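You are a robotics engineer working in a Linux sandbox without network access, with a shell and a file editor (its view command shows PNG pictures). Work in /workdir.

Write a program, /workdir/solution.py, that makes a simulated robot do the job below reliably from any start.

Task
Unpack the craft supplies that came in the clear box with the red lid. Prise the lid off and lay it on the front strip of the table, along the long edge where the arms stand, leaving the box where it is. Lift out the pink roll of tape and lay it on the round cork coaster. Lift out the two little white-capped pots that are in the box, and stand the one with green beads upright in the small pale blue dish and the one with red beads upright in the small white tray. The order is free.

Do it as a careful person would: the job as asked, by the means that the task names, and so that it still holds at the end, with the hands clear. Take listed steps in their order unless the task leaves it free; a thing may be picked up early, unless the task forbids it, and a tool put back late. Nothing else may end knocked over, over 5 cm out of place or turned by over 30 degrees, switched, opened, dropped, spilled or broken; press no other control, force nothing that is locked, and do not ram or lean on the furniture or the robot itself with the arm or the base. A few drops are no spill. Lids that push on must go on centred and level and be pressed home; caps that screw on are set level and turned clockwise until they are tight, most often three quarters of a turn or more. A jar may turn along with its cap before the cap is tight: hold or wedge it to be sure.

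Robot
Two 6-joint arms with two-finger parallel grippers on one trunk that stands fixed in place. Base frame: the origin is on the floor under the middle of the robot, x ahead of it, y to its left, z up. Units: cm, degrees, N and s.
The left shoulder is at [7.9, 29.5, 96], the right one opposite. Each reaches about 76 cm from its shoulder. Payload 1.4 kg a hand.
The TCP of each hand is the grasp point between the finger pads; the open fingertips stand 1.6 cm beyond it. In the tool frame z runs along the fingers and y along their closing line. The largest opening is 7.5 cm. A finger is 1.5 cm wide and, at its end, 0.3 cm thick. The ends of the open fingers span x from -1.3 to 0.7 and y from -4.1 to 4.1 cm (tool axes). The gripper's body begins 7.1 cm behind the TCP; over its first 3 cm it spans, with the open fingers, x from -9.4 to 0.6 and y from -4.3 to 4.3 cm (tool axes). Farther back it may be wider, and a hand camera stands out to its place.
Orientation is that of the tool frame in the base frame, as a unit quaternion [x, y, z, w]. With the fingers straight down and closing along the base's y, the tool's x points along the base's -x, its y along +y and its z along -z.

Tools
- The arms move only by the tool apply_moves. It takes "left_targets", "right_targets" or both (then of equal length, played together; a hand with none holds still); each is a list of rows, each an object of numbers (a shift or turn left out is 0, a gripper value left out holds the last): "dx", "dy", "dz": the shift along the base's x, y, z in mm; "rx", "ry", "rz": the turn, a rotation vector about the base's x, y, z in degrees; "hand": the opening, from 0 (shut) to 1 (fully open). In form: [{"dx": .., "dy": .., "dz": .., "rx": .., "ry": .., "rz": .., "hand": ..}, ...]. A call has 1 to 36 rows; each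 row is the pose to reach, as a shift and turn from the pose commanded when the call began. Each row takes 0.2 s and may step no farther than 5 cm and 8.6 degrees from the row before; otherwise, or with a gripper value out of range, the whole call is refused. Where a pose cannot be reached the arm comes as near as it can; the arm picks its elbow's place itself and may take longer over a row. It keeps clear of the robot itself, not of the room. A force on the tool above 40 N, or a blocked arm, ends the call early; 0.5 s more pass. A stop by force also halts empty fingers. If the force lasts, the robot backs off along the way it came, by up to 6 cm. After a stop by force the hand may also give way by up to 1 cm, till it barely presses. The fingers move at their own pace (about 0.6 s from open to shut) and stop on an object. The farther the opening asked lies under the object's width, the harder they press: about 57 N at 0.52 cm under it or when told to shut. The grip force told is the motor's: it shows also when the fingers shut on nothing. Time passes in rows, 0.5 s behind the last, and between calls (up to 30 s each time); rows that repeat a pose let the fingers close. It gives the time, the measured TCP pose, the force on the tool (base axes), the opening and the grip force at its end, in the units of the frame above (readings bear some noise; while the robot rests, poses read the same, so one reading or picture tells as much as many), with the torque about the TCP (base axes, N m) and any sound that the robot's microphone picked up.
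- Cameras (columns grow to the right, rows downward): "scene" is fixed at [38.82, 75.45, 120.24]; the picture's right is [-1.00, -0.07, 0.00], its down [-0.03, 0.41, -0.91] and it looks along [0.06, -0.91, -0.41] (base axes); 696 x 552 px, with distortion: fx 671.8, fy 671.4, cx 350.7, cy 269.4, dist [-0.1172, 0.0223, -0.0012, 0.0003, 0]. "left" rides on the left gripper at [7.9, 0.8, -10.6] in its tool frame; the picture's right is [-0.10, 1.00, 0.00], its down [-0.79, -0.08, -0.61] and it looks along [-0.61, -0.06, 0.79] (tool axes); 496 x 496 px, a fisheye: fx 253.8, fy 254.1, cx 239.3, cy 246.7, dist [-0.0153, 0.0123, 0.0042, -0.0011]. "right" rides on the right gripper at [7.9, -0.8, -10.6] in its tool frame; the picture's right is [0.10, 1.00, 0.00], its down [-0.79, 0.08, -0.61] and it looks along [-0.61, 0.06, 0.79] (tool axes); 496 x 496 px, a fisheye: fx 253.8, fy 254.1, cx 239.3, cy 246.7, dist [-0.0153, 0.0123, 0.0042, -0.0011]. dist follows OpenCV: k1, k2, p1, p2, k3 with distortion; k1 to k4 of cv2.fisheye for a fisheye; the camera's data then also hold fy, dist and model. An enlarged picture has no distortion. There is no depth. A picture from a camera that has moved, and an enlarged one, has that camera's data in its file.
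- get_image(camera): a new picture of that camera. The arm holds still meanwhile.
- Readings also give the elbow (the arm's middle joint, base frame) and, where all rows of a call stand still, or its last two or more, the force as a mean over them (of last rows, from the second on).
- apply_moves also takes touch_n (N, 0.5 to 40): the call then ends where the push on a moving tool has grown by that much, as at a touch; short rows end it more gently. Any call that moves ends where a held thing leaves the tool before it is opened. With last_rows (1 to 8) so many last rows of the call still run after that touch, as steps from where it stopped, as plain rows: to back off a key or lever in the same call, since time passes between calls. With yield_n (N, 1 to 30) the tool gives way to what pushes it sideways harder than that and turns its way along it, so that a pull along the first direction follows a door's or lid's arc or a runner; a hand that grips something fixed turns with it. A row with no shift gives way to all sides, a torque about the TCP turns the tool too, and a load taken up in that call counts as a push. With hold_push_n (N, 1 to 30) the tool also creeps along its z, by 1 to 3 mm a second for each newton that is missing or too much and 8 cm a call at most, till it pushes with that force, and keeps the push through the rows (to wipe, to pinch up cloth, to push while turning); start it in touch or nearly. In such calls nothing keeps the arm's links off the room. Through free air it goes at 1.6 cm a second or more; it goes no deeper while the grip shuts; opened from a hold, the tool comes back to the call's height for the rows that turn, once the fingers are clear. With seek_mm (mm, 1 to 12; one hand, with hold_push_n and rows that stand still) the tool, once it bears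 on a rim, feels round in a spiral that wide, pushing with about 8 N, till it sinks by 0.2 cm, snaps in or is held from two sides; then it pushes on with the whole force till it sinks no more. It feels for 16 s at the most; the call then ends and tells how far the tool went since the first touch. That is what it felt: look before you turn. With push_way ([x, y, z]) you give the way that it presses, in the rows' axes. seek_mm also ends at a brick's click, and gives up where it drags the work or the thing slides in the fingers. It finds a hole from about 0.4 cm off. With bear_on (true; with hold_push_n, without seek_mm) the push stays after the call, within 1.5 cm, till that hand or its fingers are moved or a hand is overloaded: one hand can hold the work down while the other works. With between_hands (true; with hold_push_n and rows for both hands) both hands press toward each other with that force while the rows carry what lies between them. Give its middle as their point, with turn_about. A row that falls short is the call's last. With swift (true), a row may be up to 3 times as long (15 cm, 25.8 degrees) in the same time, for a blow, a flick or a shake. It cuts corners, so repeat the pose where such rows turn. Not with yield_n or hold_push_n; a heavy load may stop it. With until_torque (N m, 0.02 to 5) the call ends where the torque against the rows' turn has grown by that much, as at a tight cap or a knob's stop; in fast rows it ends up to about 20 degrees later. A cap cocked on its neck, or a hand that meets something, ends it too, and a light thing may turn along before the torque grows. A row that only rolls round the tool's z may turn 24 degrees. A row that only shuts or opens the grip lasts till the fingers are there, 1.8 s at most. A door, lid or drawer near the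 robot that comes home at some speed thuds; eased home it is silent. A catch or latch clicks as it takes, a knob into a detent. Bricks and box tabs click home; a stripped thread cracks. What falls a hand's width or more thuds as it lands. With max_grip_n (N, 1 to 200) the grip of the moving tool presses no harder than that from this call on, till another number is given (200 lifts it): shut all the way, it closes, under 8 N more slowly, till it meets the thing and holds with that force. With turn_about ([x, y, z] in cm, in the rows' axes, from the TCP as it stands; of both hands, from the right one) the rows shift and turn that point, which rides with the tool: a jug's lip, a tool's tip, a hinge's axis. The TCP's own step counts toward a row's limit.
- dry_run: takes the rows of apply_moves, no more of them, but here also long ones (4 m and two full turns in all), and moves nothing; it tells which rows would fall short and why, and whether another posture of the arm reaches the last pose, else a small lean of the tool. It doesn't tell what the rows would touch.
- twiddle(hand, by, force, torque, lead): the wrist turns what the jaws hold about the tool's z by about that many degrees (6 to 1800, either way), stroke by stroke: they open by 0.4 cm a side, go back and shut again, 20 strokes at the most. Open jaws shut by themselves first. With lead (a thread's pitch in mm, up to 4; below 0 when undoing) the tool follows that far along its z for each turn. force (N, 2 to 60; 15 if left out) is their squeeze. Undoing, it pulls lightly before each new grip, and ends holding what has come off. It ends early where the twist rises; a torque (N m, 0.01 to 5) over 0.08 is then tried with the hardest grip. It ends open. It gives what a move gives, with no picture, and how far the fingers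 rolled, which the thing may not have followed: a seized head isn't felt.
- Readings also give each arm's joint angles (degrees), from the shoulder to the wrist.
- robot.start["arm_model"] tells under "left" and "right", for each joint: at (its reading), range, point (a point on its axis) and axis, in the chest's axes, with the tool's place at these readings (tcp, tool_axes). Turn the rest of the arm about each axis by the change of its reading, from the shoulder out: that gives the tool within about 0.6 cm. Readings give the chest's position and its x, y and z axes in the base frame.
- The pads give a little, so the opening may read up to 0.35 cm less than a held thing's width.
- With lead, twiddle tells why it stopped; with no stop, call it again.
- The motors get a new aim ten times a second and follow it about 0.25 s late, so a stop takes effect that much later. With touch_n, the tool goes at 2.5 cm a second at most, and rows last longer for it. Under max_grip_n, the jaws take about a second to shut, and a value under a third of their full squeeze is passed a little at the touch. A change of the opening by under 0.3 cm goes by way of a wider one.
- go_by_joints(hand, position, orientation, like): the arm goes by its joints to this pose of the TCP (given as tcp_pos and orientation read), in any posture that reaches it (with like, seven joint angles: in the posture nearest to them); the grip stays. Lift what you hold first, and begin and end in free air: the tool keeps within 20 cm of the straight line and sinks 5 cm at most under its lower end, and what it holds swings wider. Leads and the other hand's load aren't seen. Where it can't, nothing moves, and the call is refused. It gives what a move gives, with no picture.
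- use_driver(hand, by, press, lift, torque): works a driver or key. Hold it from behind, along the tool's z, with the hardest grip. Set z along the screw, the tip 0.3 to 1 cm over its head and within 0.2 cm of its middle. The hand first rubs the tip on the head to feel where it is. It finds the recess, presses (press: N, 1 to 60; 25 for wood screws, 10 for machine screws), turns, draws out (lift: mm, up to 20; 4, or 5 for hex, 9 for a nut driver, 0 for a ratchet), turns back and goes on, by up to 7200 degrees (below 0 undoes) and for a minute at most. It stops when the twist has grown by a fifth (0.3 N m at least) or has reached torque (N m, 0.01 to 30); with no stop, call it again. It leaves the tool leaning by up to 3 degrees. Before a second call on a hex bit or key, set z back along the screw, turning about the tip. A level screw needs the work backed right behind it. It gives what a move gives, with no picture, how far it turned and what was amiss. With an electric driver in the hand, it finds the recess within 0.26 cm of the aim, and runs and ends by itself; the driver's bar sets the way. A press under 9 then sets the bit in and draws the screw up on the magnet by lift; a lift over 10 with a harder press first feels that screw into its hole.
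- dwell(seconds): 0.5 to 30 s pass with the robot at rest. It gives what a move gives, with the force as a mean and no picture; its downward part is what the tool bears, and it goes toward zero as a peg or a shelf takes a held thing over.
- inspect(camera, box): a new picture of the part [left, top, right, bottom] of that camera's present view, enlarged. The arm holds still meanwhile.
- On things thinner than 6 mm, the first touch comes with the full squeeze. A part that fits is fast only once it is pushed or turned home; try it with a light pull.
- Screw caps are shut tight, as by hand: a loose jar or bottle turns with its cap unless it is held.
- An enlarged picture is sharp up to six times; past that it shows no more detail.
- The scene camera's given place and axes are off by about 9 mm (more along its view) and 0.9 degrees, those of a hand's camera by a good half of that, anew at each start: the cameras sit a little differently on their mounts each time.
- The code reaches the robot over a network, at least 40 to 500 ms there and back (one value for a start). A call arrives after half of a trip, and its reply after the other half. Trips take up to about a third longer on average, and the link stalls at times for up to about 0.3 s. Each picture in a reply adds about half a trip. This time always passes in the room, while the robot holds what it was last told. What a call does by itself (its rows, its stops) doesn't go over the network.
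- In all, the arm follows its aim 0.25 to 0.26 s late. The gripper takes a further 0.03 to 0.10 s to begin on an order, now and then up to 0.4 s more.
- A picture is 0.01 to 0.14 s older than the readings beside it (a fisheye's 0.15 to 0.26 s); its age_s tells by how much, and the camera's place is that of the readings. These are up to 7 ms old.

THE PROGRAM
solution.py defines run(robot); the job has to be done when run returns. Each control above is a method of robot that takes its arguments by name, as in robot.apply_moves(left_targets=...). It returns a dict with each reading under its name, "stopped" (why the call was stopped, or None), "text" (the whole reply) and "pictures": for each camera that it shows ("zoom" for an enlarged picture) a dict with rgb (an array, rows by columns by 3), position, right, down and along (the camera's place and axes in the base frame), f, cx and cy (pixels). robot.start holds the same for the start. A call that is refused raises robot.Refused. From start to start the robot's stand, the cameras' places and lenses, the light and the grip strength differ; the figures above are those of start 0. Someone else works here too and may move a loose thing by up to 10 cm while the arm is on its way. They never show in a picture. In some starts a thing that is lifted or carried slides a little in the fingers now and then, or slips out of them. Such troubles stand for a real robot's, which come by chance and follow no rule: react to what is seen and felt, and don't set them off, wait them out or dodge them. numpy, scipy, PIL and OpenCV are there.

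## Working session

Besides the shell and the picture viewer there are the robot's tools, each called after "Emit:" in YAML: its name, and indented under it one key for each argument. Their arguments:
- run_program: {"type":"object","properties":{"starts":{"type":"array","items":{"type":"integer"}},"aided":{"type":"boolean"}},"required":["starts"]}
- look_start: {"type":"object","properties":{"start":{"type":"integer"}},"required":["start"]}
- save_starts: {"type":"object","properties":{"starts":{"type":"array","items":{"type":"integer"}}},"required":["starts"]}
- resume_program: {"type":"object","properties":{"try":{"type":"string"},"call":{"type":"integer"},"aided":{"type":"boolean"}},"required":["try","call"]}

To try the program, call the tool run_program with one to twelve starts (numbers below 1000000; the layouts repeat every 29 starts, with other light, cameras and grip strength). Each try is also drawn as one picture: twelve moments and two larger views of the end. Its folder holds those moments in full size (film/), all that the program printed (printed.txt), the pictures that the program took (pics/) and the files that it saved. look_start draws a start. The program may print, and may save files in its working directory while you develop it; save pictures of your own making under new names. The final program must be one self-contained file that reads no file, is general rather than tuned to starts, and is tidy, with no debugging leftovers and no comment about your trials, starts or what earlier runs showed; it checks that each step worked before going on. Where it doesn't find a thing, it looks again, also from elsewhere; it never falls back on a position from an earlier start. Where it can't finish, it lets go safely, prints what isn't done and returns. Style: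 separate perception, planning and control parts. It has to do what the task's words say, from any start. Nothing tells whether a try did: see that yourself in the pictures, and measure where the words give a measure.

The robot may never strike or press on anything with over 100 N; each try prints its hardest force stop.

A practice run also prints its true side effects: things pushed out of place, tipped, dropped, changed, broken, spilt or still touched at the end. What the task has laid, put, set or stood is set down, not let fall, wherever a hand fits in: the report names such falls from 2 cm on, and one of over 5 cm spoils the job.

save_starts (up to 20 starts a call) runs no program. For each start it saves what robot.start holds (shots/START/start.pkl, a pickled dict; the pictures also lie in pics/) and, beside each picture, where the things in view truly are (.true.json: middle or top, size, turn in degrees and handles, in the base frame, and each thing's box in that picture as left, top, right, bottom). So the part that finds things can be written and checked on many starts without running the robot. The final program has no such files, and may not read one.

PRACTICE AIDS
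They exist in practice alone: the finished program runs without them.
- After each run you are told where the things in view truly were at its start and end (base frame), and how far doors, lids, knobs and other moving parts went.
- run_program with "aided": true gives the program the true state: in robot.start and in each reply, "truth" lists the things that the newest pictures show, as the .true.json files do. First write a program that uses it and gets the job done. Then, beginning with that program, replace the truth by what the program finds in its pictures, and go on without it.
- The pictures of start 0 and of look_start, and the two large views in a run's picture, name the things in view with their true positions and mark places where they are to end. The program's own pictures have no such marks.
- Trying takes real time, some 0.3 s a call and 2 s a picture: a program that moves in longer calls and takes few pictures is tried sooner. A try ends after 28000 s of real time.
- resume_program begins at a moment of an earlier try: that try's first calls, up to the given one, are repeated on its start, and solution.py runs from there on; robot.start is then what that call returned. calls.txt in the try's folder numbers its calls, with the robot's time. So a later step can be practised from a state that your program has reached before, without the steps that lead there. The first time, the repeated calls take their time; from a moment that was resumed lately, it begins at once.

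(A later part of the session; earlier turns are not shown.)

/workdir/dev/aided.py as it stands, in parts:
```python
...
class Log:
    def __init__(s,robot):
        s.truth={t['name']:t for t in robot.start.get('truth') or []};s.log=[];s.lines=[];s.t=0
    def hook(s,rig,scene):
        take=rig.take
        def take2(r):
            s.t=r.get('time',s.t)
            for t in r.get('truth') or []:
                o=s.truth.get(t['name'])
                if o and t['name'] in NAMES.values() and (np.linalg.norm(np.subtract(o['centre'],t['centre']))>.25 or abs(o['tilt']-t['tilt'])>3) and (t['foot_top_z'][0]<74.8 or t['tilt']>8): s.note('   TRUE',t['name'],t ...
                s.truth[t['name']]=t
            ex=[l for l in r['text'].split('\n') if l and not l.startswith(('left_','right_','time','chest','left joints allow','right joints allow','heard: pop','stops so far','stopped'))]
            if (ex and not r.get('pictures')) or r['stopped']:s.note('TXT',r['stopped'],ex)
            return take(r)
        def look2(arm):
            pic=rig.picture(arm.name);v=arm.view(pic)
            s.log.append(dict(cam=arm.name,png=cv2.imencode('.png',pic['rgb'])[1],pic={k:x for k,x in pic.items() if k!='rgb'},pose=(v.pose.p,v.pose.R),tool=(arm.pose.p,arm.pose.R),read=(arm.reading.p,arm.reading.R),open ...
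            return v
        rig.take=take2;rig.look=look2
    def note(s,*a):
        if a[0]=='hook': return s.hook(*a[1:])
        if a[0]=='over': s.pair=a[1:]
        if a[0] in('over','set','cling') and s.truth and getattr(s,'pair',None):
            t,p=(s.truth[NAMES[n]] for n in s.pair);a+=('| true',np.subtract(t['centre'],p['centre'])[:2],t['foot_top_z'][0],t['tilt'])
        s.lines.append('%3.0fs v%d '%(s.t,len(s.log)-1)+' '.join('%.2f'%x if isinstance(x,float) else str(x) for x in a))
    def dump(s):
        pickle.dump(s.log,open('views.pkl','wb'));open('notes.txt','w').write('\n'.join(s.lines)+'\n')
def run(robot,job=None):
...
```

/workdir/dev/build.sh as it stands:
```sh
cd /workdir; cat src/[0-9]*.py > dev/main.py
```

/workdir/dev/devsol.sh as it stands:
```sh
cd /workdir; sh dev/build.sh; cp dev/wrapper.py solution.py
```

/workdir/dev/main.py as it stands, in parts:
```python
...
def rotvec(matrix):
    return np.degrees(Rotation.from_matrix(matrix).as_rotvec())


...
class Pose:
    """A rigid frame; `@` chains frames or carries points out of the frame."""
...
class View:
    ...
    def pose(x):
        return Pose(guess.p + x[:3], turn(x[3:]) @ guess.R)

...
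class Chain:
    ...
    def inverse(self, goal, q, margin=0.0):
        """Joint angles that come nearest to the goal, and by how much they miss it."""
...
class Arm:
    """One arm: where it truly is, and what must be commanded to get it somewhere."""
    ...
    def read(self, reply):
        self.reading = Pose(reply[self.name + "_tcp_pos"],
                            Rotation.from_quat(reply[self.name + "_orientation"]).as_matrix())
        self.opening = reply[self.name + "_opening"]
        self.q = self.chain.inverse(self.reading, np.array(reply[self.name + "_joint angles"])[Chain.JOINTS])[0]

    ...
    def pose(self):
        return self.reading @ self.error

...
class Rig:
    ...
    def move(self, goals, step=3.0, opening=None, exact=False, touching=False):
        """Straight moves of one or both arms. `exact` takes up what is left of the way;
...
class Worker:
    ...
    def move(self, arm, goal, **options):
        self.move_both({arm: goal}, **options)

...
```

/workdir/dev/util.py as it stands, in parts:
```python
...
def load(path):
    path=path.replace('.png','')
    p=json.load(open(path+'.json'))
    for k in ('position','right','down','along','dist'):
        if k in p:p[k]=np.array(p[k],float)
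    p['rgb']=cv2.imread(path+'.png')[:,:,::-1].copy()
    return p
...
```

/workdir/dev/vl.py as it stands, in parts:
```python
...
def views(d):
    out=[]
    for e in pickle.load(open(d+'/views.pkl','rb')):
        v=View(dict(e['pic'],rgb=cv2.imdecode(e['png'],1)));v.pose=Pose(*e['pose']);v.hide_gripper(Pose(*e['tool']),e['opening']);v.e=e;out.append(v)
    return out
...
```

Emit:
run_program:
  starts: [101,102,103,104]

```text
start 101: the program ran to its end; ended at 90 s after 65 calls; force stops 0; side effects: kit box was pushed out of place; picture: runs/025_start101/film.png
truly, at the start (base frame, cm): food box middle [46.0, 2.0, 77.0], turned 0.0 degrees; roll of washi tape middle [41.5, 2.0, 75.1], turned -90.0 degrees; round cork coaster middle [58.0, -10.0, 74.2], turned -90.0 degrees; pot of green drills middle [46.2, 2.0, 76.6], turned -90.0 degrees; small glazed dish middle [60.2, 2.2, 74.8], turned -90.0 degrees; pot of red drills middle [50.8, 2.0, 76.6], turned -90.0 degrees; white drill tray middle [62.0, 13.5, 74.5], turned -96.0 degrees; lid middle [46.0, 2.0, 79.9], turned 0.0 degrees; pink drill pen middle [57.0, 12.5, 74.6], turned -87.0 degrees; multi-placer of the pink drill pen middle [57.3, 6.5, 74.4], turned -87.0 degrees; lid of the clear wax pot middle [59.8, 24.0, 75.4], turned -90.0 degrees; piece of pink wax middle [59.8, 24.0, 74.8], turned -40.0 degrees; clear wax pot middle [59.8, 24.0, 74.7], turned -90.0 degrees; blue drill pen middle [58.5, -30.0, 74.6], turned -102.0 degrees; lid of the clear wax pot middle [61.5, 28.5, 75.4], turned -90.0 degrees; piece of pink wax middle [61.5, 28.5, 74.8], turned -65.0 degrees
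truly, at the end (base frame, cm): food box middle [35.9, 10.1, 77.0], turned 19.0 degrees; roll of washi tape middle [31.5, 8.5, 75.1], turned -71.0 degrees; round cork coaster middle [58.0, -10.0, 74.2], turned -90.0 degrees; pot of green drills middle [36.2, 10.2, 76.6], turned -71.0 degrees; small glazed dish middle [60.2, 2.2, 74.8], turned -90.0 degrees; pot of red drills middle [40.7, 11.6, 76.6], turned -71.0 degrees; white drill tray middle [62.0, 13.5, 74.5], turned -96.0 degrees; lid middle [35.9, 10.1, 80.1], turned 20.0 degrees; blue drill pen middle [58.5, -30.0, 74.6], turned -102.0 degrees; lid of the clear wax pot middle [59.8, 24.0, 75.4], turned -90.0 degrees; piece of pink wax middle [59.8, 24.0, 74.8], turned -40.0 degrees; clear wax pot middle [59.8, 24.0, 74.7], turned -90.0 degrees; lid of the clear wax pot middle [61.5, 28.5, 75.4], turned -90.0 degrees; piece of pink wax middle [61.5, 28.5, 74.8], turned -65.0 degrees; clear wax pot middle [61.5, 28.5, 74.7], turned -90.0 degrees; green drill tray middle [60.0, -42.0, 74.5], turned -82.0 degrees
truly, parts that move: upper arm of the tweezers turns from 0 (shut) to 3 (open) degrees: -0 at the start, -0 to -0 on the way, -0 at the end
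A step failed: the lid has not come loose
A step failed: the lid was not where it was expected
A step failed: the arm fell short of its aim
A step failed: stopped in row 7 (left hand): the arm was blocked; the commanded pose is now the measured one
A step failed: the box has been moved
A step failed: the arm fell short of its aim
A step failed: the arm fell short of its aim
A step failed: the arm fell short of its aim
Not done: lid on the front strip, pot of red beads at the tray, pot of green beads at the dish, roll of tape at the coaster

start 102: the program ran to its end; ended at 365 s after 242 calls; force stops 0; side effects: kit box was pushed out of place; picture: runs/025_start102/film.png
truly, at the start (base frame, cm): food box middle [41.0, -3.0, 77.0], turned 0.0 degrees; roll of washi tape middle [36.5, -3.0, 75.1], turned -90.0 degrees; round cork coaster middle [53.0, -15.0, 74.2], turned -90.0 degrees; pot of green drills middle [41.2, -3.0, 76.6], turned -90.0 degrees; small glazed dish middle [55.2, -2.8, 74.8], turned -90.0 degrees; pot of red drills middle [45.8, -3.0, 76.6], turned -90.0 degrees; white drill tray middle [57.0, 8.5, 74.5], turned -96.0 degrees; lid middle [41.0, -3.0, 79.9], turned 0.0 degrees; pink drill pen middle [52.0, 7.5, 74.6], turned -87.0 degrees; lid of the clear wax pot middle [54.8, 19.0, 75.4], turned -90.0 degrees; piece of pink wax middle [54.8, 19.0, 74.8], turned -40.0 degrees; clear wax pot middle [54.8, 19.0, 74.7], turned -90.0 degrees; blue drill pen middle [53.5, -35.0, 74.6], turned -102.0 degrees; lid of the clear wax pot middle [56.5, 23.5, 75.4], turned -90.0 degrees; piece of pink wax middle [56.5, 23.5, 74.8], turned -65.0 degrees; clear wax pot middle [56.5, 23.5, 74.7], turned -90.0 degrees
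truly, at the end (base frame, cm): food box middle [36.4, -0.8, 77.0], turned 3.0 degrees; roll of washi tape middle [53.4, -15.1, 75.2], turned -162.0 degrees; round cork coaster middle [53.0, -15.0, 74.2], turned -90.0 degrees; pot of green drills middle [55.2, -2.8, 76.6], turned -56.0 degrees; small glazed dish middle [55.2, -2.8, 74.8], turned -90.0 degrees; pot of red drills middle [57.2, 8.1, 76.5], turned -69.0 degrees; white drill tray middle [57.0, 8.5, 74.5], turned -96.0 degrees; lid middle [32.3, -20.1, 75.3], turned 91.0 degrees; multi-placer of the blue drill pen middle [52.2, -40.9, 74.4], turned -102.0 degrees; blue drill pen middle [53.5, -35.0, 74.6], turned -102.0 degrees; lid of the clear wax pot middle [56.5, 23.5, 75.4], turned -90.0 degrees; lid of the clear wax pot middle [54.8, 19.0, 75.4], turned -90.0 degrees; piece of pink wax middle [56.5, 23.5, 74.8], turned -65.0 degrees; clear wax pot middle [56.5, 23.5, 74.7], turned -90.0 degrees; piece of pink wax middle [54.8, 19.0, 74.8], turned -40.0 degrees; clear wax pot middle [54.8, 19.0, 74.7], turned -90.0 degrees
truly, parts that move: upper arm of the tweezers turns from 0 (shut) to 3 (open) degrees: -0 at the start, -0 to -0 on the way, -0 at the end
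A step failed: no way to reach the dish
A step failed: the fingers met something on their way down to the tape
A step failed: the arm fell short of its aim
A step failed: the fingers met something on their way down to the tape
A step failed: the fingers met something on their way down to the tape
A step failed: the fingers met something on their way down to the tape
A step failed: the fingers met something on their way down to the tape
A step failed: the fingers met something on their way down to the tape
All is done.

start 103: the program ran to its end; ended at 192 s after 135 calls; force stops 0; side effects: none; picture: runs/025_start103/film.png
truly, at the start (base frame, cm): food box middle [36.0, 2.0, 77.0], turned 0.0 degrees; roll of washi tape middle [31.5, 2.0, 75.1], turned -90.0 degrees; round cork coaster middle [48.0, -10.0, 74.2], turned -90.0 degrees; pot of green drills middle [36.2, 2.0, 76.6], turned -90.0 degrees; small glazed dish middle [50.2, 2.2, 74.8], turned -90.0 degrees; pot of red drills middle [40.8, 2.0, 76.6], turned -90.0 degrees; white drill tray middle [52.0, 13.5, 74.5], turned -96.0 degrees; lid middle [36.0, 2.0, 79.9], turned 0.0 degrees; pink drill pen middle [47.0, 12.5, 74.6], turned -87.0 degrees; lid of the clear wax pot middle [49.8, 24.0, 75.4], turned -90.0 degrees; blue drill pen middle [48.5, -30.0, 74.6], turned -102.0 degrees; piece of pink wax middle [49.8, 24.0, 74.8], turned -40.0 degrees; clear wax pot middle [49.8, 24.0, 74.7], turned -90.0 degrees; lid of the clear wax pot middle [51.5, 28.5, 75.4], turned -90.0 degrees; piece of pink wax middle [51.5, 28.5, 74.8], turned -65.0 degrees; clear wax pot middle [51.5, 28.5, 74.7], turned -90.0 degrees
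truly, at the end (base frame, cm): food box middle [35.6, 1.8, 77.0], turned 0.0 degrees; roll of washi tape middle [48.1, -10.0, 75.2], turned -154.0 degrees; round cork coaster middle [48.0, -10.0, 74.2], turned -90.0 degrees; pot of green drills middle [50.4, 2.0, 76.6], turned -69.0 degrees; small glazed dish middle [50.2, 2.2, 74.8], turned -90.0 degrees; pot of red drills middle [52.4, 13.2, 76.5], turned -113.0 degrees; white drill tray middle [52.0, 13.5, 74.5], turned -96.0 degrees; lid middle [26.3, 22.2, 75.3], turned -91.0 degrees; multi-placer of the blue drill pen middle [47.2, -35.9, 74.4], turned -102.0 degrees; blue drill pen middle [48.5, -30.0, 74.6], turned -102.0 degrees; lid of the clear wax pot middle [49.8, 24.0, 75.4], turned -90.0 degrees; lid of the clear wax pot middle [51.5, 28.5, 75.4], turned -90.0 degrees; piece of pink wax middle [49.8, 24.0, 74.8], turned -40.0 degrees; clear wax pot middle [49.8, 24.0, 74.7], turned -90.0 degrees; piece of pink wax middle [51.5, 28.5, 74.8], turned -65.0 degrees; clear wax pot middle [51.5, 28.5, 74.7], turned -90.0 degrees
truly, parts that move: upper arm of the tweezers turns from 0 (shut) to 3 (open) degrees: -0 at the start, -0 to -0 on the way, -0 at the end
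All is done.

start 104: the program ran to its end; ended at 300 s after 209 calls; force stops 0; side effects: none; picture: runs/025_start104/film.png
truly, at the start (base frame, cm): food box middle [41.0, 2.0, 77.0], turned 0.0 degrees; roll of washi tape middle [36.5, 2.0, 75.1], turned -90.0 degrees; round cork coaster middle [53.0, -10.0, 74.2], turned -90.0 degrees; pot of green drills middle [41.2, 2.0, 76.6], turned -90.0 degrees; small glazed dish middle [55.2, 2.2, 74.8], turned -90.0 degrees; pot of red drills middle [45.8, 2.0, 76.6], turned -90.0 degrees; white drill tray middle [57.0, 13.5, 74.5], turned -96.0 degrees; lid middle [41.0, 2.0, 79.9], turned 0.0 degrees; pink drill pen middle [52.0, 12.5, 74.6], turned -87.0 degrees; lid of the clear wax pot middle [54.8, 24.0, 75.4], turned -90.0 degrees; piece of pink wax middle [54.8, 24.0, 74.8], turned -40.0 degrees; clear wax pot middle [54.8, 24.0, 74.7], turned -90.0 degrees; multi-placer of the pink drill pen middle [52.3, 6.5, 74.4], turned -87.0 degrees; lid of the clear wax pot middle [56.5, 28.5, 75.4], turned -90.0 degrees; piece of pink wax middle [56.5, 28.5, 74.8], turned -65.0 degrees; clear wax pot middle [56.5, 28.5, 74.7], turned -90.0 degrees
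truly, at the end (base frame, cm): food box middle [41.4, 1.4, 77.0], turned 1.0 degrees; roll of washi tape middle [52.7, -9.7, 75.2], turned -150.0 degrees; round cork coaster middle [53.0, -10.0, 74.2], turned -90.0 degrees; pot of green drills middle [55.2, 2.0, 76.6], turned -106.0 degrees; small glazed dish middle [55.2, 2.2, 74.8], turned -90.0 degrees; pot of red drills middle [57.7, 13.5, 76.5], turned -104.0 degrees; white drill tray middle [57.1, 13.5, 74.5], turned -96.0 degrees; lid middle [32.0, 20.0, 75.3], turned -90.0 degrees; multi-placer of the blue drill pen middle [52.2, -35.9, 74.4], turned -102.0 degrees; blue drill pen middle [53.5, -30.0, 74.6], turned -102.0 degrees; lid of the clear wax pot middle [54.8, 24.0, 75.4], turned -90.0 degrees; lid of the clear wax pot middle [56.5, 28.5, 75.4], turned -90.0 degrees; piece of pink wax middle [54.8, 24.0, 74.8], turned -40.0 degrees; clear wax pot middle [54.8, 24.0, 74.7], turned -90.0 degrees; piece of pink wax middle [56.5, 28.5, 74.8], turned -65.0 degrees; clear wax pot middle [56.5, 28.5, 74.7], turned -90.0 degrees
truly, parts that move: upper arm of the tweezers turns from 0 (shut) to 3 (open) degrees: -0 at the start, -0 to -0 on the way, -0 at the end
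A step failed: the lid has not come loose
A step failed: the box has been moved
A step failed: no way to reach the dish
A step failed: no way to reach the green
A step failed: no way to reach the red
A step failed: no way to reach the green
A step failed: no way to reach the red
A step failed: no way to reach the green
A step failed: no way to reach the red
A step failed: no way to reach the green
A step failed: no way to reach the red
A step failed: no way to reach the green
Not done: pot of red beads at the tray, pot of green beads at the dish, roll of tape at the coaster
```

View /workdir/runs/025_start101/film.png

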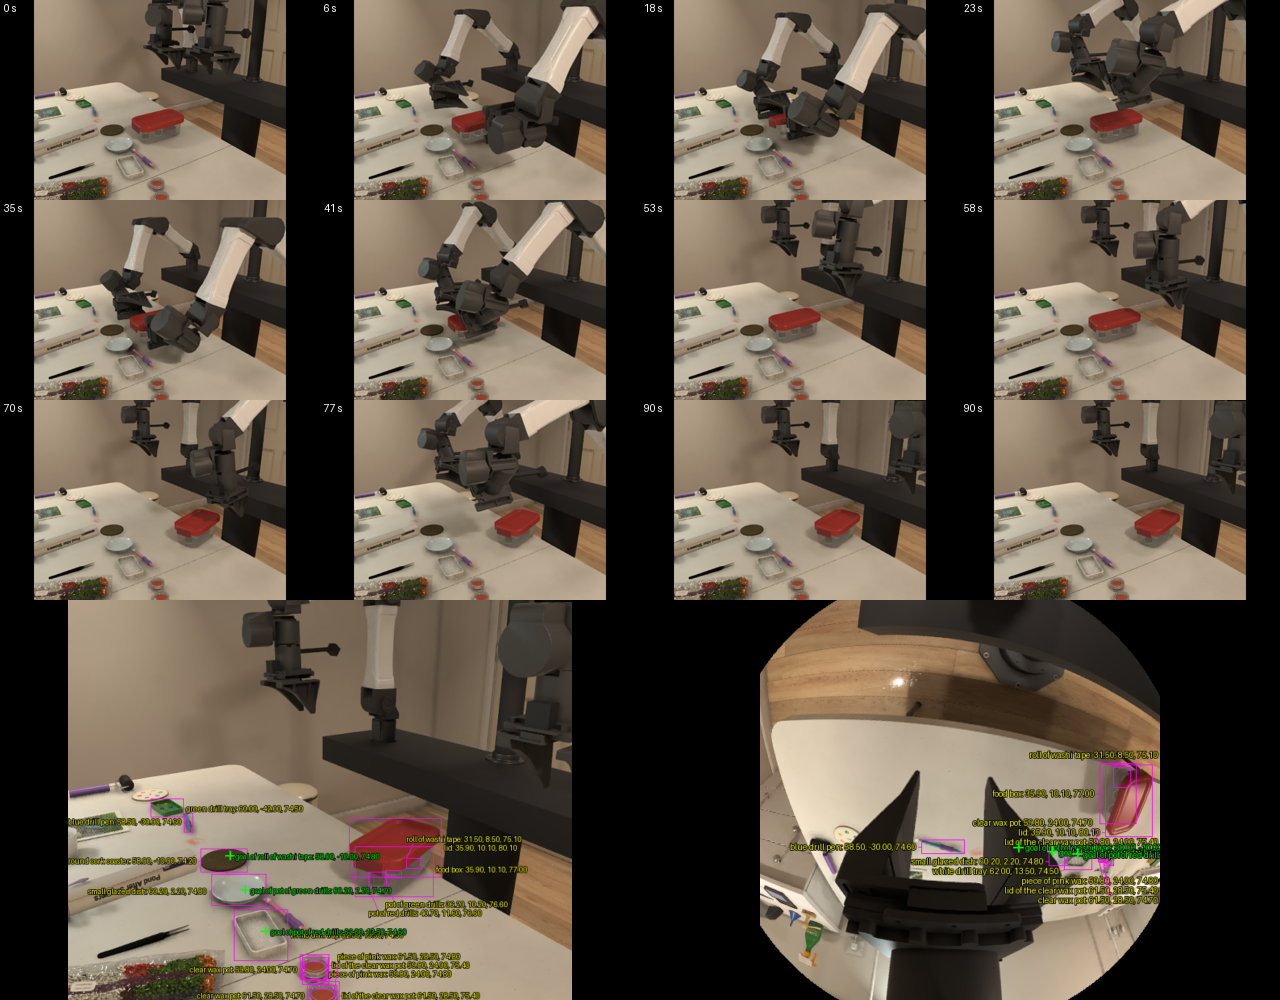

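```bash
cd /workdir && ls runs/025_start101 runs/025_start101/pics | head -60 && cut -c1-260 runs/025_start101/calls.txt | head -70
```

```text
runs/025_start101:
calls.txt
film
film.png
pics
printed.txt
solution.py

runs/025_start101/pics:
000_left.json
000_left.png
000_right.json
000_right.png
000_scene.json
000_scene.png
004_left.json
004_left.png
005_right.json
005_right.png
007_left.json
007_left.png
008_right.json
008_right.png
024_left.json
024_left.png
025_right.json
025_right.png
027_left.json
027_left.png
028_right.json
028_right.png
049_left.json
049_left.png
051_left.json
051_left.png
053_left.json
053_left.png
054_left.json
054_left.png
057_left.json
057_left.png
063_left.json
063_left.png
071_left.json
071_left.png
1 4.9 s apply_moves
2 6.0 s apply_moves
3 6.1 s get_image
4 6.4 s get_image
5 7.6 s apply_moves
6 7.7 s get_image
7 7.9 s get_image
8 9.0 s apply_moves
9 10.2 s apply_moves
10 11.2 s apply_moves
11 12.4 s apply_moves
12 13.8 s apply_moves
13 15.7 s apply_moves
14 17.5 s apply_moves
15 19.3 s apply_moves
16 21.8 s apply_moves
17 23.4 s apply_moves
18 25.2 s apply_moves
19 26.3 s apply_moves
20 26.4 s get_image
21 26.6 s get_image
22 27.7 s apply_moves
23 27.8 s get_image
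24 28.1 s get_image
25 29.1 s apply_moves
26 29.9 s apply_moves
27 30.8 s apply_moves
28 32.0 s apply_moves
29 33.0 s apply_moves
30 35.0 s apply_moves
31 36.9 s apply_moves
32 38.8 s apply_moves
33 40.6 s apply_moves
34 42.5 s apply_moves
35 44.3 s apply_moves
36 46.4 s apply_moves
37 47.9 s apply_moves
38 50.8 s apply_moves
39 53.0 s apply_moves
40 53.1 s get_image
41 55.4 s apply_moves
42 55.5 s get_image
43 57.7 s apply_moves
44 57.8 s get_image
45 58.2 s get_image
46 60.3 s apply_moves
47 60.4 s get_image
48 61.6 s apply_moves
49 62.6 s apply_moves
50 63.5 s apply_moves
51 64.5 s apply_moves
52 64.6 s get_image
53 65.5 s apply_moves
54 66.4 s apply_moves
55 67.4 s apply_moves
56 70.0 s apply_moves
57 73.6 s apply_moves
58 74.6 s apply_moves
59 74.8 s get_image
60 76.7 s apply_moves
61 79.4 s apply_moves
62 81.2 s apply_moves
63 82.9 s apply_moves
64 86.4 s apply_moves
65 90.0 s apply_moves
```

```bash
cd /workdir && cp solution.py dev/fallback_v1.py && sh dev/devsol.sh && cat solution.py
```

```text
import sys;sys.path.insert(0,'/workdir/dev')
from aided import run
```

Emit:
run_program:
  starts: [101,102,104]
  aided: true

```text
start 101: the program ran to its end; ended at 73 s after 49 calls; force stops 0; side effects: none; picture: runs/026_start101/film.png
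truly, at the start (base frame, cm): food box middle [46.0, 2.0, 77.0], turned 0.0 degrees; roll of washi tape middle [41.5, 2.0, 75.1], turned -90.0 degrees; round cork coaster middle [58.0, -10.0, 74.2], turned -90.0 degrees; pot of green drills middle [46.2, 2.0, 76.6], turned -90.0 degrees; small glazed dish middle [60.2, 2.2, 74.8], turned -90.0 degrees; pot of red drills middle [50.8, 2.0, 76.6], turned -90.0 degrees; white drill tray middle [62.0, 13.5, 74.5], turned -96.0 degrees; lid middle [46.0, 2.0, 79.9], turned 0.0 degrees; pink drill pen middle [57.0, 12.5, 74.6], turned -87.0 degrees; multi-placer of the pink drill pen middle [57.3, 6.5, 74.4], turned -87.0 degrees; lid of the clear wax pot middle [59.8, 24.0, 75.4], turned -90.0 degrees; piece of pink wax middle [59.8, 24.0, 74.8], turned -40.0 degrees; clear wax pot middle [59.8, 24.0, 74.7], turned -90.0 degrees; blue drill pen middle [58.5, -30.0, 74.6], turned -102.0 degrees; lid of the clear wax pot middle [61.5, 28.5, 75.4], turned -90.0 degrees; piece of pink wax middle [61.5, 28.5, 74.8], turned -65.0 degrees
truly, at the end (base frame, cm): food box middle [46.1, 1.4, 77.0], turned -3.0 degrees; roll of washi tape middle [41.6, 1.7, 75.1], turned -94.0 degrees; round cork coaster middle [58.0, -10.0, 74.2], turned -90.0 degrees; pot of green drills middle [46.3, 1.4, 76.6], turned -93.0 degrees; small glazed dish middle [60.2, 2.2, 74.8], turned -90.0 degrees; pot of red drills middle [50.9, 1.1, 76.6], turned -93.0 degrees; white drill tray middle [62.0, 13.5, 74.5], turned -96.0 degrees; blue drill pen middle [58.5, -30.0, 74.6], turned -102.0 degrees; lid of the clear wax pot middle [59.8, 24.0, 75.4], turned -90.0 degrees; piece of pink wax middle [59.8, 24.0, 74.8], turned -40.0 degrees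; clear wax pot middle [59.8, 24.0, 74.7], turned -90.0 degrees; lid of the clear wax pot middle [61.5, 28.5, 75.4], turned -90.0 degrees; lid middle [46.0, 1.4, 80.1], turned -4.0 degrees; green drill tray middle [60.0, -42.0, 74.5], turned -82.0 degrees; piece of pink wax middle [61.5, 28.5, 74.8], turned -65.0 degrees; clear wax pot middle [61.5, 28.5, 74.7], turned -90.0 degrees
truly, parts that move: upper arm of the tweezers turns from 0 (shut) to 3 (open) degrees: -0 at the start, -0 to -0 on the way, -0 at the end
A step failed: the lid was not where it was expected
A step failed: the arm fell short of its aim
A step failed: the lid was not where it was expected
A step failed: the arm fell short of its aim
A step failed: the lid was not where it was expected
A step failed: the arm fell short of its aim
A step failed: the arm fell short of its aim
A step failed: the arm fell short of its aim
Not done: lid on the front strip, pot of red beads at the tray, pot of green beads at the dish, roll of tape at the coaster

start 102: the program ran to its end; ended at 840 s after 440 calls; force stops 0; side effects: drill pot green tipped; picture: runs/026_start102/film.png
truly, at the start (base frame, cm): food box middle [41.0, -3.0, 77.0], turned 0.0 degrees; roll of washi tape middle [36.5, -3.0, 75.1], turned -90.0 degrees; round cork coaster middle [53.0, -15.0, 74.2], turned -90.0 degrees; pot of green drills middle [41.2, -3.0, 76.6], turned -90.0 degrees; small glazed dish middle [55.2, -2.8, 74.8], turned -90.0 degrees; pot of red drills middle [45.8, -3.0, 76.6], turned -90.0 degrees; white drill tray middle [57.0, 8.5, 74.5], turned -96.0 degrees; lid middle [41.0, -3.0, 79.9], turned 0.0 degrees; pink drill pen middle [52.0, 7.5, 74.6], turned -87.0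 degrees; lid of the clear wax pot middle [54.8, 19.0, 75.4], turned -90.0 degrees; piece of pink wax middle [54.8, 19.0, 74.8], turned -40.0 degrees; clear wax pot middle [54.8, 19.0, 74.7], turned -90.0 degrees; blue drill pen middle [53.5, -35.0, 74.6], turned -102.0 degrees; lid of the clear wax pot middle [56.5, 23.5, 75.4], turned -90.0 degrees; piece of pink wax middle [56.5, 23.5, 74.8], turned -65.0 degrees; clear wax pot middle [56.5, 23.5, 74.7], turned -90.0 degrees
truly, at the end (base frame, cm): food box middle [41.5, -2.2, 77.0], turned 3.0 degrees; roll of washi tape middle [53.3, -15.2, 75.2], turned -162.0 degrees; round cork coaster middle [53.1, -15.0, 74.2], turned -89.0 degrees; pot of green drills middle [42.7, -1.1, 75.8], turned -82.0 degrees; small glazed dish middle [55.2, -2.8, 74.8], turned -90.0 degrees; pot of red drills middle [47.0, -1.8, 76.6], turned -87.0 degrees; white drill tray middle [57.0, 8.5, 74.5], turned -96.0 degrees; lid middle [32.3, -19.8, 75.3], turned 89.0 degrees; multi-placer of the blue drill pen middle [52.2, -40.9, 74.4], turned -102.0 degrees; blue drill pen middle [53.5, -35.0, 74.6], turned -102.0 degrees; lid of the clear wax pot middle [56.5, 23.5, 75.4], turned -90.0 degrees; lid of the clear wax pot middle [54.8, 19.0, 75.4], turned -90.0 degrees; piece of pink wax middle [56.5, 23.5, 74.8], turned -65.0 degrees; piece of pink wax middle [54.8, 19.0, 74.8], turned -40.0 degrees; clear wax pot middle [56.5, 23.5, 74.7], turned -90.0 degrees; clear wax pot middle [54.8, 19.0, 74.7], turned -90.0 degrees
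truly, parts that move: upper arm of the tweezers turns from 0 (shut) to 3 (open) degrees: -0 at the start, -0 to -0 on the way, -0 at the end
A step failed: the arm fell short of its aim
A step failed: could not settle over the green
A step failed: the fingers met something on their way down to the tape
A step failed: not seen: green
A step failed: not seen: green
A step failed: not seen: green
A step failed: not seen: green
A step failed: not seen: red
A step failed: no way to reach the tray
A step failed: not seen: red
Not done: pot of red beads at the tray, pot of green beads at the dish, roll of tape at the coaster

start 104: the program ran to its end; ended at 190 s after 135 calls; force stops 0; side effects: none; picture: runs/026_start104/film.png
truly, at the start (base frame, cm): food box middle [41.0, 2.0, 77.0], turned 0.0 degrees; roll of washi tape middle [36.5, 2.0, 75.1], turned -90.0 degrees; round cork coaster middle [53.0, -10.0, 74.2], turned -90.0 degrees; pot of green drills middle [41.2, 2.0, 76.6], turned -90.0 degrees; small glazed dish middle [55.2, 2.2, 74.8], turned -90.0 degrees; pot of red drills middle [45.8, 2.0, 76.6], turned -90.0 degrees; white drill tray middle [57.0, 13.5, 74.5], turned -96.0 degrees; lid middle [41.0, 2.0, 79.9], turned 0.0 degrees; pink drill pen middle [52.0, 12.5, 74.6], turned -87.0 degrees; lid of the clear wax pot middle [54.8, 24.0, 75.4], turned -90.0 degrees; piece of pink wax middle [54.8, 24.0, 74.8], turned -40.0 degrees; clear wax pot middle [54.8, 24.0, 74.7], turned -90.0 degrees; multi-placer of the pink drill pen middle [52.3, 6.5, 74.4], turned -87.0 degrees; lid of the clear wax pot middle [56.5, 28.5, 75.4], turned -90.0 degrees; piece of pink wax middle [56.5, 28.5, 74.8], turned -65.0 degrees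; clear wax pot middle [56.5, 28.5, 74.7], turned -90.0 degrees
truly, at the end (base frame, cm): food box middle [41.4, 1.6, 77.0], turned 0.0 degrees; roll of washi tape middle [53.0, -10.1, 75.2], turned -153.0 degrees; round cork coaster middle [53.0, -10.0, 74.2], turned -90.0 degrees; pot of green drills middle [55.2, 2.3, 76.6], turned -108.0 degrees; small glazed dish middle [55.2, 2.2, 74.8], turned -90.0 degrees; pot of red drills middle [57.5, 13.6, 76.5], turned -120.0 degrees; white drill tray middle [57.0, 13.5, 74.5], turned -96.0 degrees; lid middle [32.1, 20.1, 75.3], turned -88.0 degrees; multi-placer of the blue drill pen middle [52.2, -35.9, 74.4], turned -102.0 degrees; blue drill pen middle [53.5, -30.0, 74.6], turned -102.0 degrees; blue flat-backed gem middle [54.1, -42.0, 74.4], turned -90.0 degrees; green drill tray middle [55.0, -42.0, 74.5], turned -82.0 degrees; yellow flat-backed gem middle [54.4, -44.7, 74.4], turned -90.0 degrees; lid of the clear wax pot middle [54.8, 24.0, 75.4], turned -90.0 degrees; lid of the clear wax pot middle [56.5, 28.5, 75.4], turned -90.0 degrees; piece of pink wax middle [54.8, 24.0, 74.8], turned -40.0 degrees
truly, parts that move: upper arm of the tweezers turns from 0 (shut) to 3 (open) degrees: -0 at the start, -0 to -0 on the way, -0 at the end
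All is done.
```

```bash
cd /workdir; cut -c1-240 runs/026_start101/notes.txt; echo; head -70 runs/026_start102/notes.txt | cut -c1-240
```

```text
  0s v-1 mount [ 0.46  0.29 -0.2 ] 0.12
  0s v-1 mount [-0.4   0.    0.46] 0.14
  6s v0 lid left [46.61  0.73 79.51] 0.49 fix [-1.17 -2.88  0.  ] -0.03
  6s v1 lid right [45.18  2.   79.51] 1.24 fix [-1.5   1.75  0.  ] -0.95
  7s v2 lid left [47.08  0.51 79.51] 0.98 fix [0.53 0.28 0.  ] 0.49
  7s v3 lid right [45.19  2.02 79.51] 1.50 fix [ 0.04 -0.03  0.  ] -0.01
 10s v3    TRUE food box [46.1, 1.7, 77.0] -1.00 0
 10s v3    TRUE pot of green drills [46.3, 1.7, 76.6] -91.00 0
 10s v3    TRUE pot of red drills [50.9, 1.7, 76.6] -91.00 0
 11s v3 under [ 0.26  4.68 -1.27 -0.07 -4.57 -1.39]
 13s v3 press 10 None [-0.01  4.28 -1.22 -0.4  -4.07 -1.4 ] []
 15s v3    TRUE roll of washi tape [41.6, 1.3, 75.1] -90.00 0
 15s v3    TRUE pot of red drills [50.9, 1.4, 76.6] -90.00 0
 15s v3 press 17.80 None [-0.07  4.08 -1.21  0.03 -4.29 -1.24] []
 17s v3 press 25.60 None [-0.1   4.03 -1.16  0.34 -4.35 -1.24] []
 19s v3 press 33.40 None [-0.03  4.04 -1.14  0.67 -4.37 -1.23] []
 21s v3 press 41.20 None [ 0.13  3.98 -1.77  0.75 -4.35 -1.32] ['pop']
 23s v3    TRUE food box [46.1, 1.4, 77.0] -4.00 0
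 23s v3    TRUE roll of washi tape [41.6, 1.7, 75.2] -94.00 0
 23s v3    TRUE pot of green drills [46.3, 1.4, 76.7] -94.00 0
 23s v3    TRUE pot of red drills [50.9, 1.1, 76.7] -94.00 0
 23s v3 press 41.20 None [ 0.35  4.66 -1.23  0.06 -4.92 -1.31] ['pop']
 32s v4 lid left [45.73  0.66 79.66] -9.07 fix [-4.07 -4.85  0.  ] -0.32
 34s v5 PRINT A step failed: the lid was not where it was expected
 36s v6 lid left [46.77  0.65 79.66] -8.86 fix [1.65 0.73 0.  ] -0.73
 39s v6 PRINT A step failed: the arm fell short of its aim
 42s v7 lid left [47.01  0.56 79.66] -8.30 fix [-1.48 -2.6   0.  ] -0.10
 45s v8 PRINT A step failed: the lid was not where it was expected
 47s v9 lid left [46.46  0.8  79.66] -8.39 fix [1.19 1.7  0.  ] 0.45
 50s v9 PRINT A step failed: the arm fell short of its aim
 53s v10 lid left [46.74  0.65 79.66] -8.19 fix [-1.62 -2.24  0.  ] -0.23
 55s v11 PRINT A step failed: the lid was not where it was expected
 58s v12 lid left [46.44  0.81 79.66] -8.27 fix [2.28 3.19 0.  ] -0.16
 60s v12 PRINT A step failed: the arm fell short of its aim
 63s v13 lid left [46.37  0.84 79.66] -8.23 fix [0.18 0.72 0.  ] -0.06
 65s v13 PRINT A step failed: the arm fell short of its aim
 67s v14 lid left [46.72  0.72 79.66] -8.44 fix [ 0.34 -0.    0.  ] -0.04
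 70s v14 PRINT A step failed: the arm fell short of its aim
 73s v14 PRINT Not done: lid on the front strip, pot of red beads at the tray, pot of green beads at the dish, roll of tape at the coaster

  0s v-1 mount [ 0.4  -0.36  0.11] 0.13
  0s v-1 mount [-0.08 -0.66 -0.58] 0.19
  6s v0 lid left [39.87 -2.77 80.77] -0.88 fix [ 3.36 -0.35  0.  ] -0.32
  6s v1 lid right [40.67 -1.58 80.77] -0.34 fix [ 2.62 -0.84  0.  ] 1.33
  7s v2 lid left [39.33 -2.99 80.77] -1.05 fix [-0.15  0.1   0.  ] 0.18
  7s v3 lid right [40.65 -1.41 80.77] -0.82 fix [-0.38  0.23  0.  ] 0.02
 13s v3 under [ 0.17  4.7  -1.26  0.04 -4.58 -1.42]
 15s v3 press 10 None [ 0.    4.27 -1.27 -0.02 -4.06 -1.36] []
 17s v3 press 17.80 None [ 0.35  4.06 -1.08  0.03 -3.89 -1.48] []
 19s v3 press 25.60 None [ 0.66  3.77 -1.02  0.09 -3.68 -1.53] []
 20s v3 press 33.40 None [ 0.87  3.59 -1.06  0.15 -3.41 -1.62] []
 22s v3    TRUE pot of red drills [45.7, -2.4, 76.6] -89.00 0
 22s v3 press 41.20 None [ 0.85  3.57 -1.14  0.18 -3.03 -1.63] ['pop']
 24s v3    TRUE food box [40.4, -2.6, 77.0] 6.00 0
 24s v3    TRUE roll of washi tape [35.9, -3.1, 75.1] -84.00 0
 24s v3    TRUE pot of green drills [40.6, -2.6, 76.6] -84.00 0
 24s v3    TRUE pot of red drills [45.2, -2.1, 76.6] -84.00 0
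 24s v3 press 41.20 None [ 0.25  4.47 -0.69  0.41 -4.01 -1.09] ['pop']
 33s v4 lid right [40.83 -0.6  80.92] 4.67 fix [0.3  3.95 0.  ] 1.33
 35s v5 lid right [40.44 -0.52 80.92] 5.11 fix [-1.2  -1.81  0.  ] -0.23
 38s v6 lid right [40.56 -0.64 80.92] 4.86 fix [0.08 0.13 0.  ] -0.07
 41s v6 lid down [0.05 0.06 0.21]
 43s v6 lid grip 1.06 ['pop']
 54s v6    TRUE lid [32.8, -19.8, 75.4] 89.00 4
 54s v6 set [-0.11 -0.13  0.65]
 56s v6    TRUE lid [32.3, -19.8, 75.5] 89.00 5
 58s v7 lid laid [  6.78 -19.55   1.43]
 62s v8 look right ['coaster', 'dish', 'green', 'red', 'tape', 'tray'] [ 0.   -0.   -0.65] [-1.12  0.07 -0.08]
 62s v8 plan red left 4.86 25.00
 73s v9 look left ['green', 'red', 'tape'] [-0.2   2.28  0.64] [ 6.42  0.24 -3.42]
 77s v10 look left ['tape'] [ 0.04  0.34 -0.15] [-2.23 -0.91 -1.4 ]
 81s v10 down [-0.07 -0.12 -0.02] room 0.75
 84s v10 grip 3.05
 87s v11 beads red -0.01
 87s v11 plan dish left -23.04 25.00
 89s v12 look left ['dish', 'red'] [-1.66  0.04 -1.87] [ 2.23  4.58 -0.29]
 98s v12    TRUE pot of red drills [45.6, -2.6, 76.6] -84.00 0
 99s v12    TRUE food box [40.8, -2.4, 77.0] 7.00 0
 99s v12    TRUE roll of washi tape [36.3, -3.1, 75.1] -83.00 0
 99s v12    TRUE pot of green drills [42.9, -2.5, 80.6] -83.00 29
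 99s v12    TRUE pot of red drills [46.5, -2.5, 76.6] -83.00 0
100s v12    TRUE pot of green drills [42.5, -1.7, 80.0] -82.00 30
101s v12    TRUE pot of green drills [42.3, -1.5, 77.9] -82.00 30
101s v12 set [-0.39  0.42 -0.97]
104s v12    TRUE food box [40.9, -2.1, 77.0] 6.00 0
104s v12    TRUE roll of washi tape [36.2, -2.8, 75.1] -84.00 0
104s v12    TRUE pot of green drills [40.6, -1.5, 76.5] -79.00 66
105s v13    TRUE roll of washi tape [36.1, -2.5, 75.1] -84.00 0
105s v14 cling -0.18 [-0.13  0.33  1.14]
107s v14 PRINT A step failed: the arm fell short of its aim
114s v15 look right ['coaster', 'dish', 'green', 'red', 'tape', 'tray'] [-0.08 -0.35  0.06] [ 0.36 -0.23  0.9 ]
114s v15 plan green right 49.86 20.00
118s v16 look right ['coaster', 'dish', 'red', 'tape'] [0.49 0.46 0.06] [1.14 0.37 0.01]
120s v17 look right ['coaster', 'dish', 'green', 'red', 'tape', 'tray'] [-0.65 -0.04 -0.1 ] [-1.41  0.1  -0.08]
120s v17 plan green right 49.86 20.00
124s v18 look right ['coaster', 'dish', 'red', 'tape'] [0.51 0.58 0.29] [1.3  0.69 0.25]
126s v19 look right ['coaster', 'dish', 'green', 'red', 'tape', 'tray'] [-0.66 -0.18 -0.23] [-1.85  0.26 -0.32]
126s v19 plan green right 49.86 20.00
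129s v20 look right ['coaster', 'dish', 'red', 'tape'] [0.53 0.47 0.19] [1.55 0.71 0.16]
132s v21 look right ['coaster', 'dish', 'green', 'red', 'tape', 'tray'] [-0.63 -0.15 -0.21] [-1.82  0.28 -0.15]
132s v21 plan green right 49.86 20.00
135s v22 look right ['coaster', 'dish', 'red', 'tape'] [0.48 0.42 0.18] [1.82 0.57 0.35]
138s v23 look right ['coaster', 'dish', 'green', 'red', 'tape', 'tray'] [-0.63 -0.16 -0.19] [-1.88  0.19 -0.38]
138s v23 PRINT A step failed: could not settle over the green
140s v24 look right ['coaster', 'dish', 'green', 'tape', 'tray'] [-0.24  0.05  0.15] [ 0.18 -0.02  0.52]
148s v25 look left ['coaster', 'dish', 'green', 'tray'] [-0.06 -0.25  1.33] [-2.95 -2.23  0.68]
155s v26 look right ['coaster', 'dish', 'green', 'tray'] [-0.33 -0.33  0.03] [ 0.92 -0.24  0.06]
161s v27 look left ['dish', 'green', 'tray'] [ 0.32 -0.34  0.53] [-0.13 -0.19  0.38]
166s v28 look right ['coaster', 'tape'] [-0.42 -0.01  0.09] [ 0.92 -0.72 -0.07]
171s v29 look left ['tape'] [-0.05  0.31  0.18] [ 1.13 -0.89 -0.71]
```

```bash
cd /workdir && python - <<'EOF'
import re
s=open('dev/aided.py').read()
s=s.replace("""        rig.take=take2;rig.look=look2
""","""        move=rig.move
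        def move2(goals,**o):
            r=move(goals,**o)
            for arm,g in goals.items():
                d=arm.pose.p-g.p;e=rotvec(arm.pose.R@g.R.T)
                line=('MOVE',arm.name,'goal',g.p,'off',d,e.round(0),'cmd-read',arm.commanded.p-arm.reading.p,'q',arm.q.round(0),'sag',arm.sag.round(1),'err',arm.error.p,rotvec(arm.error.R).round(1),r or '')
                s.moves.append('%3.0fs '%s.t+' '.join(map(str,line)))
                if np.linalg.norm(d)>1.5 or np.linalg.norm(e)>6: s.note(*line)
            return r
        rig.take=take2;rig.look=look2;rig.move=move2
""")
s=s.replace("s.log=[];s.lines=[]","s.log=[];s.moves=[];s.lines=[]")
s=s.replace("pickle.dump(s.log,open('views.pkl','wb'));","pickle.dump(s.log,open('views.pkl','wb'));open('moves.txt','w').write('\\n'.join(s.moves)+'\\n');")
open('dev/aided.py','w').write(s)
EOF
python - <<'EOF'
import sys,pickle;sys.path.insert(0,'/workdir/dev')
from main import *
np.set_printoptions(precision=2,suppress=True,linewidth=200)
st=pickle.load(open('/workdir/shots/0/start.pkl','rb'))
for n in ('left','right'):
    m=st['arm_model'][n];print(n,np.array(m['range']).tolist())
    print(np.array(m['point']));print(np.array(m['axis']));print(m['tcp'])
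L=pickle.load(open('/workdir/runs/026_start101/views.pkl','rb'))
arm=Arm('left',st)
for i,v in enumerate(L):
    if v['cam']=='left':
        r=Pose(*v['read']);t=Pose(*v['tool'])
        q,miss=arm.chain.inverse(r,arm.chain.rest)
        print(i,r.p,t.p,rotvec(t.R@r.R.T),q,round(miss,2))
EOF
```

```text
left [[-148.0, 173.0], [-88.0, 118.0], [0.0, 0.0], [2.0, 175.0], [-88.0, 88.0], [2.0, 178.0], [-118.0, 118.0]]
[[ 6.   30.   -4.09]
 [ 7.92 29.45  0.  ]
 [ 7.92 29.45  0.  ]
 [13.46 27.89 25.77]
 [37.73 21.03 26.25]
 [41.55 19.95 18.86]
 [37.77 21.04 15.32]]
[[ 0.    0.   -1.  ]
 [ 0.27  0.96  0.  ]
 [ 0.    0.    0.  ]
 [ 0.27  0.96  0.  ]
 [ 0.27  0.96  0.  ]
 [ 0.96 -0.27  0.  ]
 [-0.   -0.    1.  ]]
[33.43, 21.12, 2.2]
right [[-148.0, 173.0], [-88.0, 118.0], [0.0, 0.0], [2.0, 175.0], [-88.0, 88.0], [2.0, 178.0], [-118.0, 118.0]]
[[  6.   -30.    -4.09]
 [  7.41 -28.59   0.  ]
 [  7.41 -28.59   0.  ]
 [ 13.38 -22.63  25.02]
 [ 31.19  -4.84  26.53]
 [ 34.02  -2.02  19.16]
 [ 31.26  -4.81  15.6 ]]
[[ 0.    0.    1.  ]
 [-0.71  0.71  0.  ]
 [ 0.    0.    0.  ]
 [-0.71  0.71  0.  ]
 [-0.71  0.71  0.  ]
 [-0.71 -0.71 -0.01]
 [ 0.01  0.   -1.  ]]
[26.96, -4.8, 2.47]
0 [46.16 12.38 85.13] [46.16 12.38 85.13] [0. 0. 0.] [ 1.7  56.65 83.74 35.4  10.17  4.04] 0.0
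2 [46.59  8.42 83.13] [46.59  8.42 83.1 ] [-1.1  -2.91  0.02] [ 6.62 56.54 92.98  0.39 12.69 33.56] 0.0
4 [36.12 15.39 91.09] [36.11 14.94 91.17] [-0.34 -0.48 -2.62] [23.78 19.8  96.38 59.49 92.38 25.99] 0.0
5 [48.57  4.15 86.01] [48.49  3.7  85.78] [-5.04 -4.72 -2.65] [30.02 73.83 13.79 87.1  92.27 23.49] 0.0
6 [37.31 13.86 92.08] [37.28 13.42 91.82] [-4.44 -5.28 -2.68] [25.87 27.41 83.72 69.06 94.15 28.18] 0.0
7 [38.48 13.79 92.35] [38.46 13.32 91.38] [-2.78 -4.58 -2.61] [24.67 28.93 80.75 69.52 92.81 27.06] 0.0
8 [49.57  4.03 86.2 ] [49.6   3.52 85.15] [-4.87 -6.7  -2.83] [29.88 71.38 18.16 82.79 93.41 24.25] 0.0
9 [38.04 13.9  92.2 ] [37.97 13.46 91.12] [-4.31 -7.17 -2.58] [24.79 30.75 78.77 72.5  92.84 27.26] 0.0
10 [37.74 14.19 92.39] [37.7  13.74 91.77] [-3.07 -5.48 -2.62] [24.65 27.42 82.97 69.26 92.97 27.06] 0.0
11 [48.85  4.41 86.18] [48.82  3.93 85.34] [-5.41 -7.15 -2.82] [29.95 69.73 21.6  82.76 93.56 24.49] 0.0
12 [38.26 13.62 92.58] [38.17 13.18 91.72] [-4.77 -7.7  -2.53] [25.03 32.24 75.76 74.81 92.83 27.4 ] 0.0
13 [37.61 14.35 92.5 ] [37.56 13.89 91.49] [-2.46 -4.49 -2.57] [24.5  27.43 82.78 69.89 92.87 26.69] 0.0
14 [37.62 14.27 92.44] [37.59 13.81 91.37] [-2.25 -3.79 -2.57] [24.59 26.67 83.91 68.67 92.91 27.1 ] 0.0
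```

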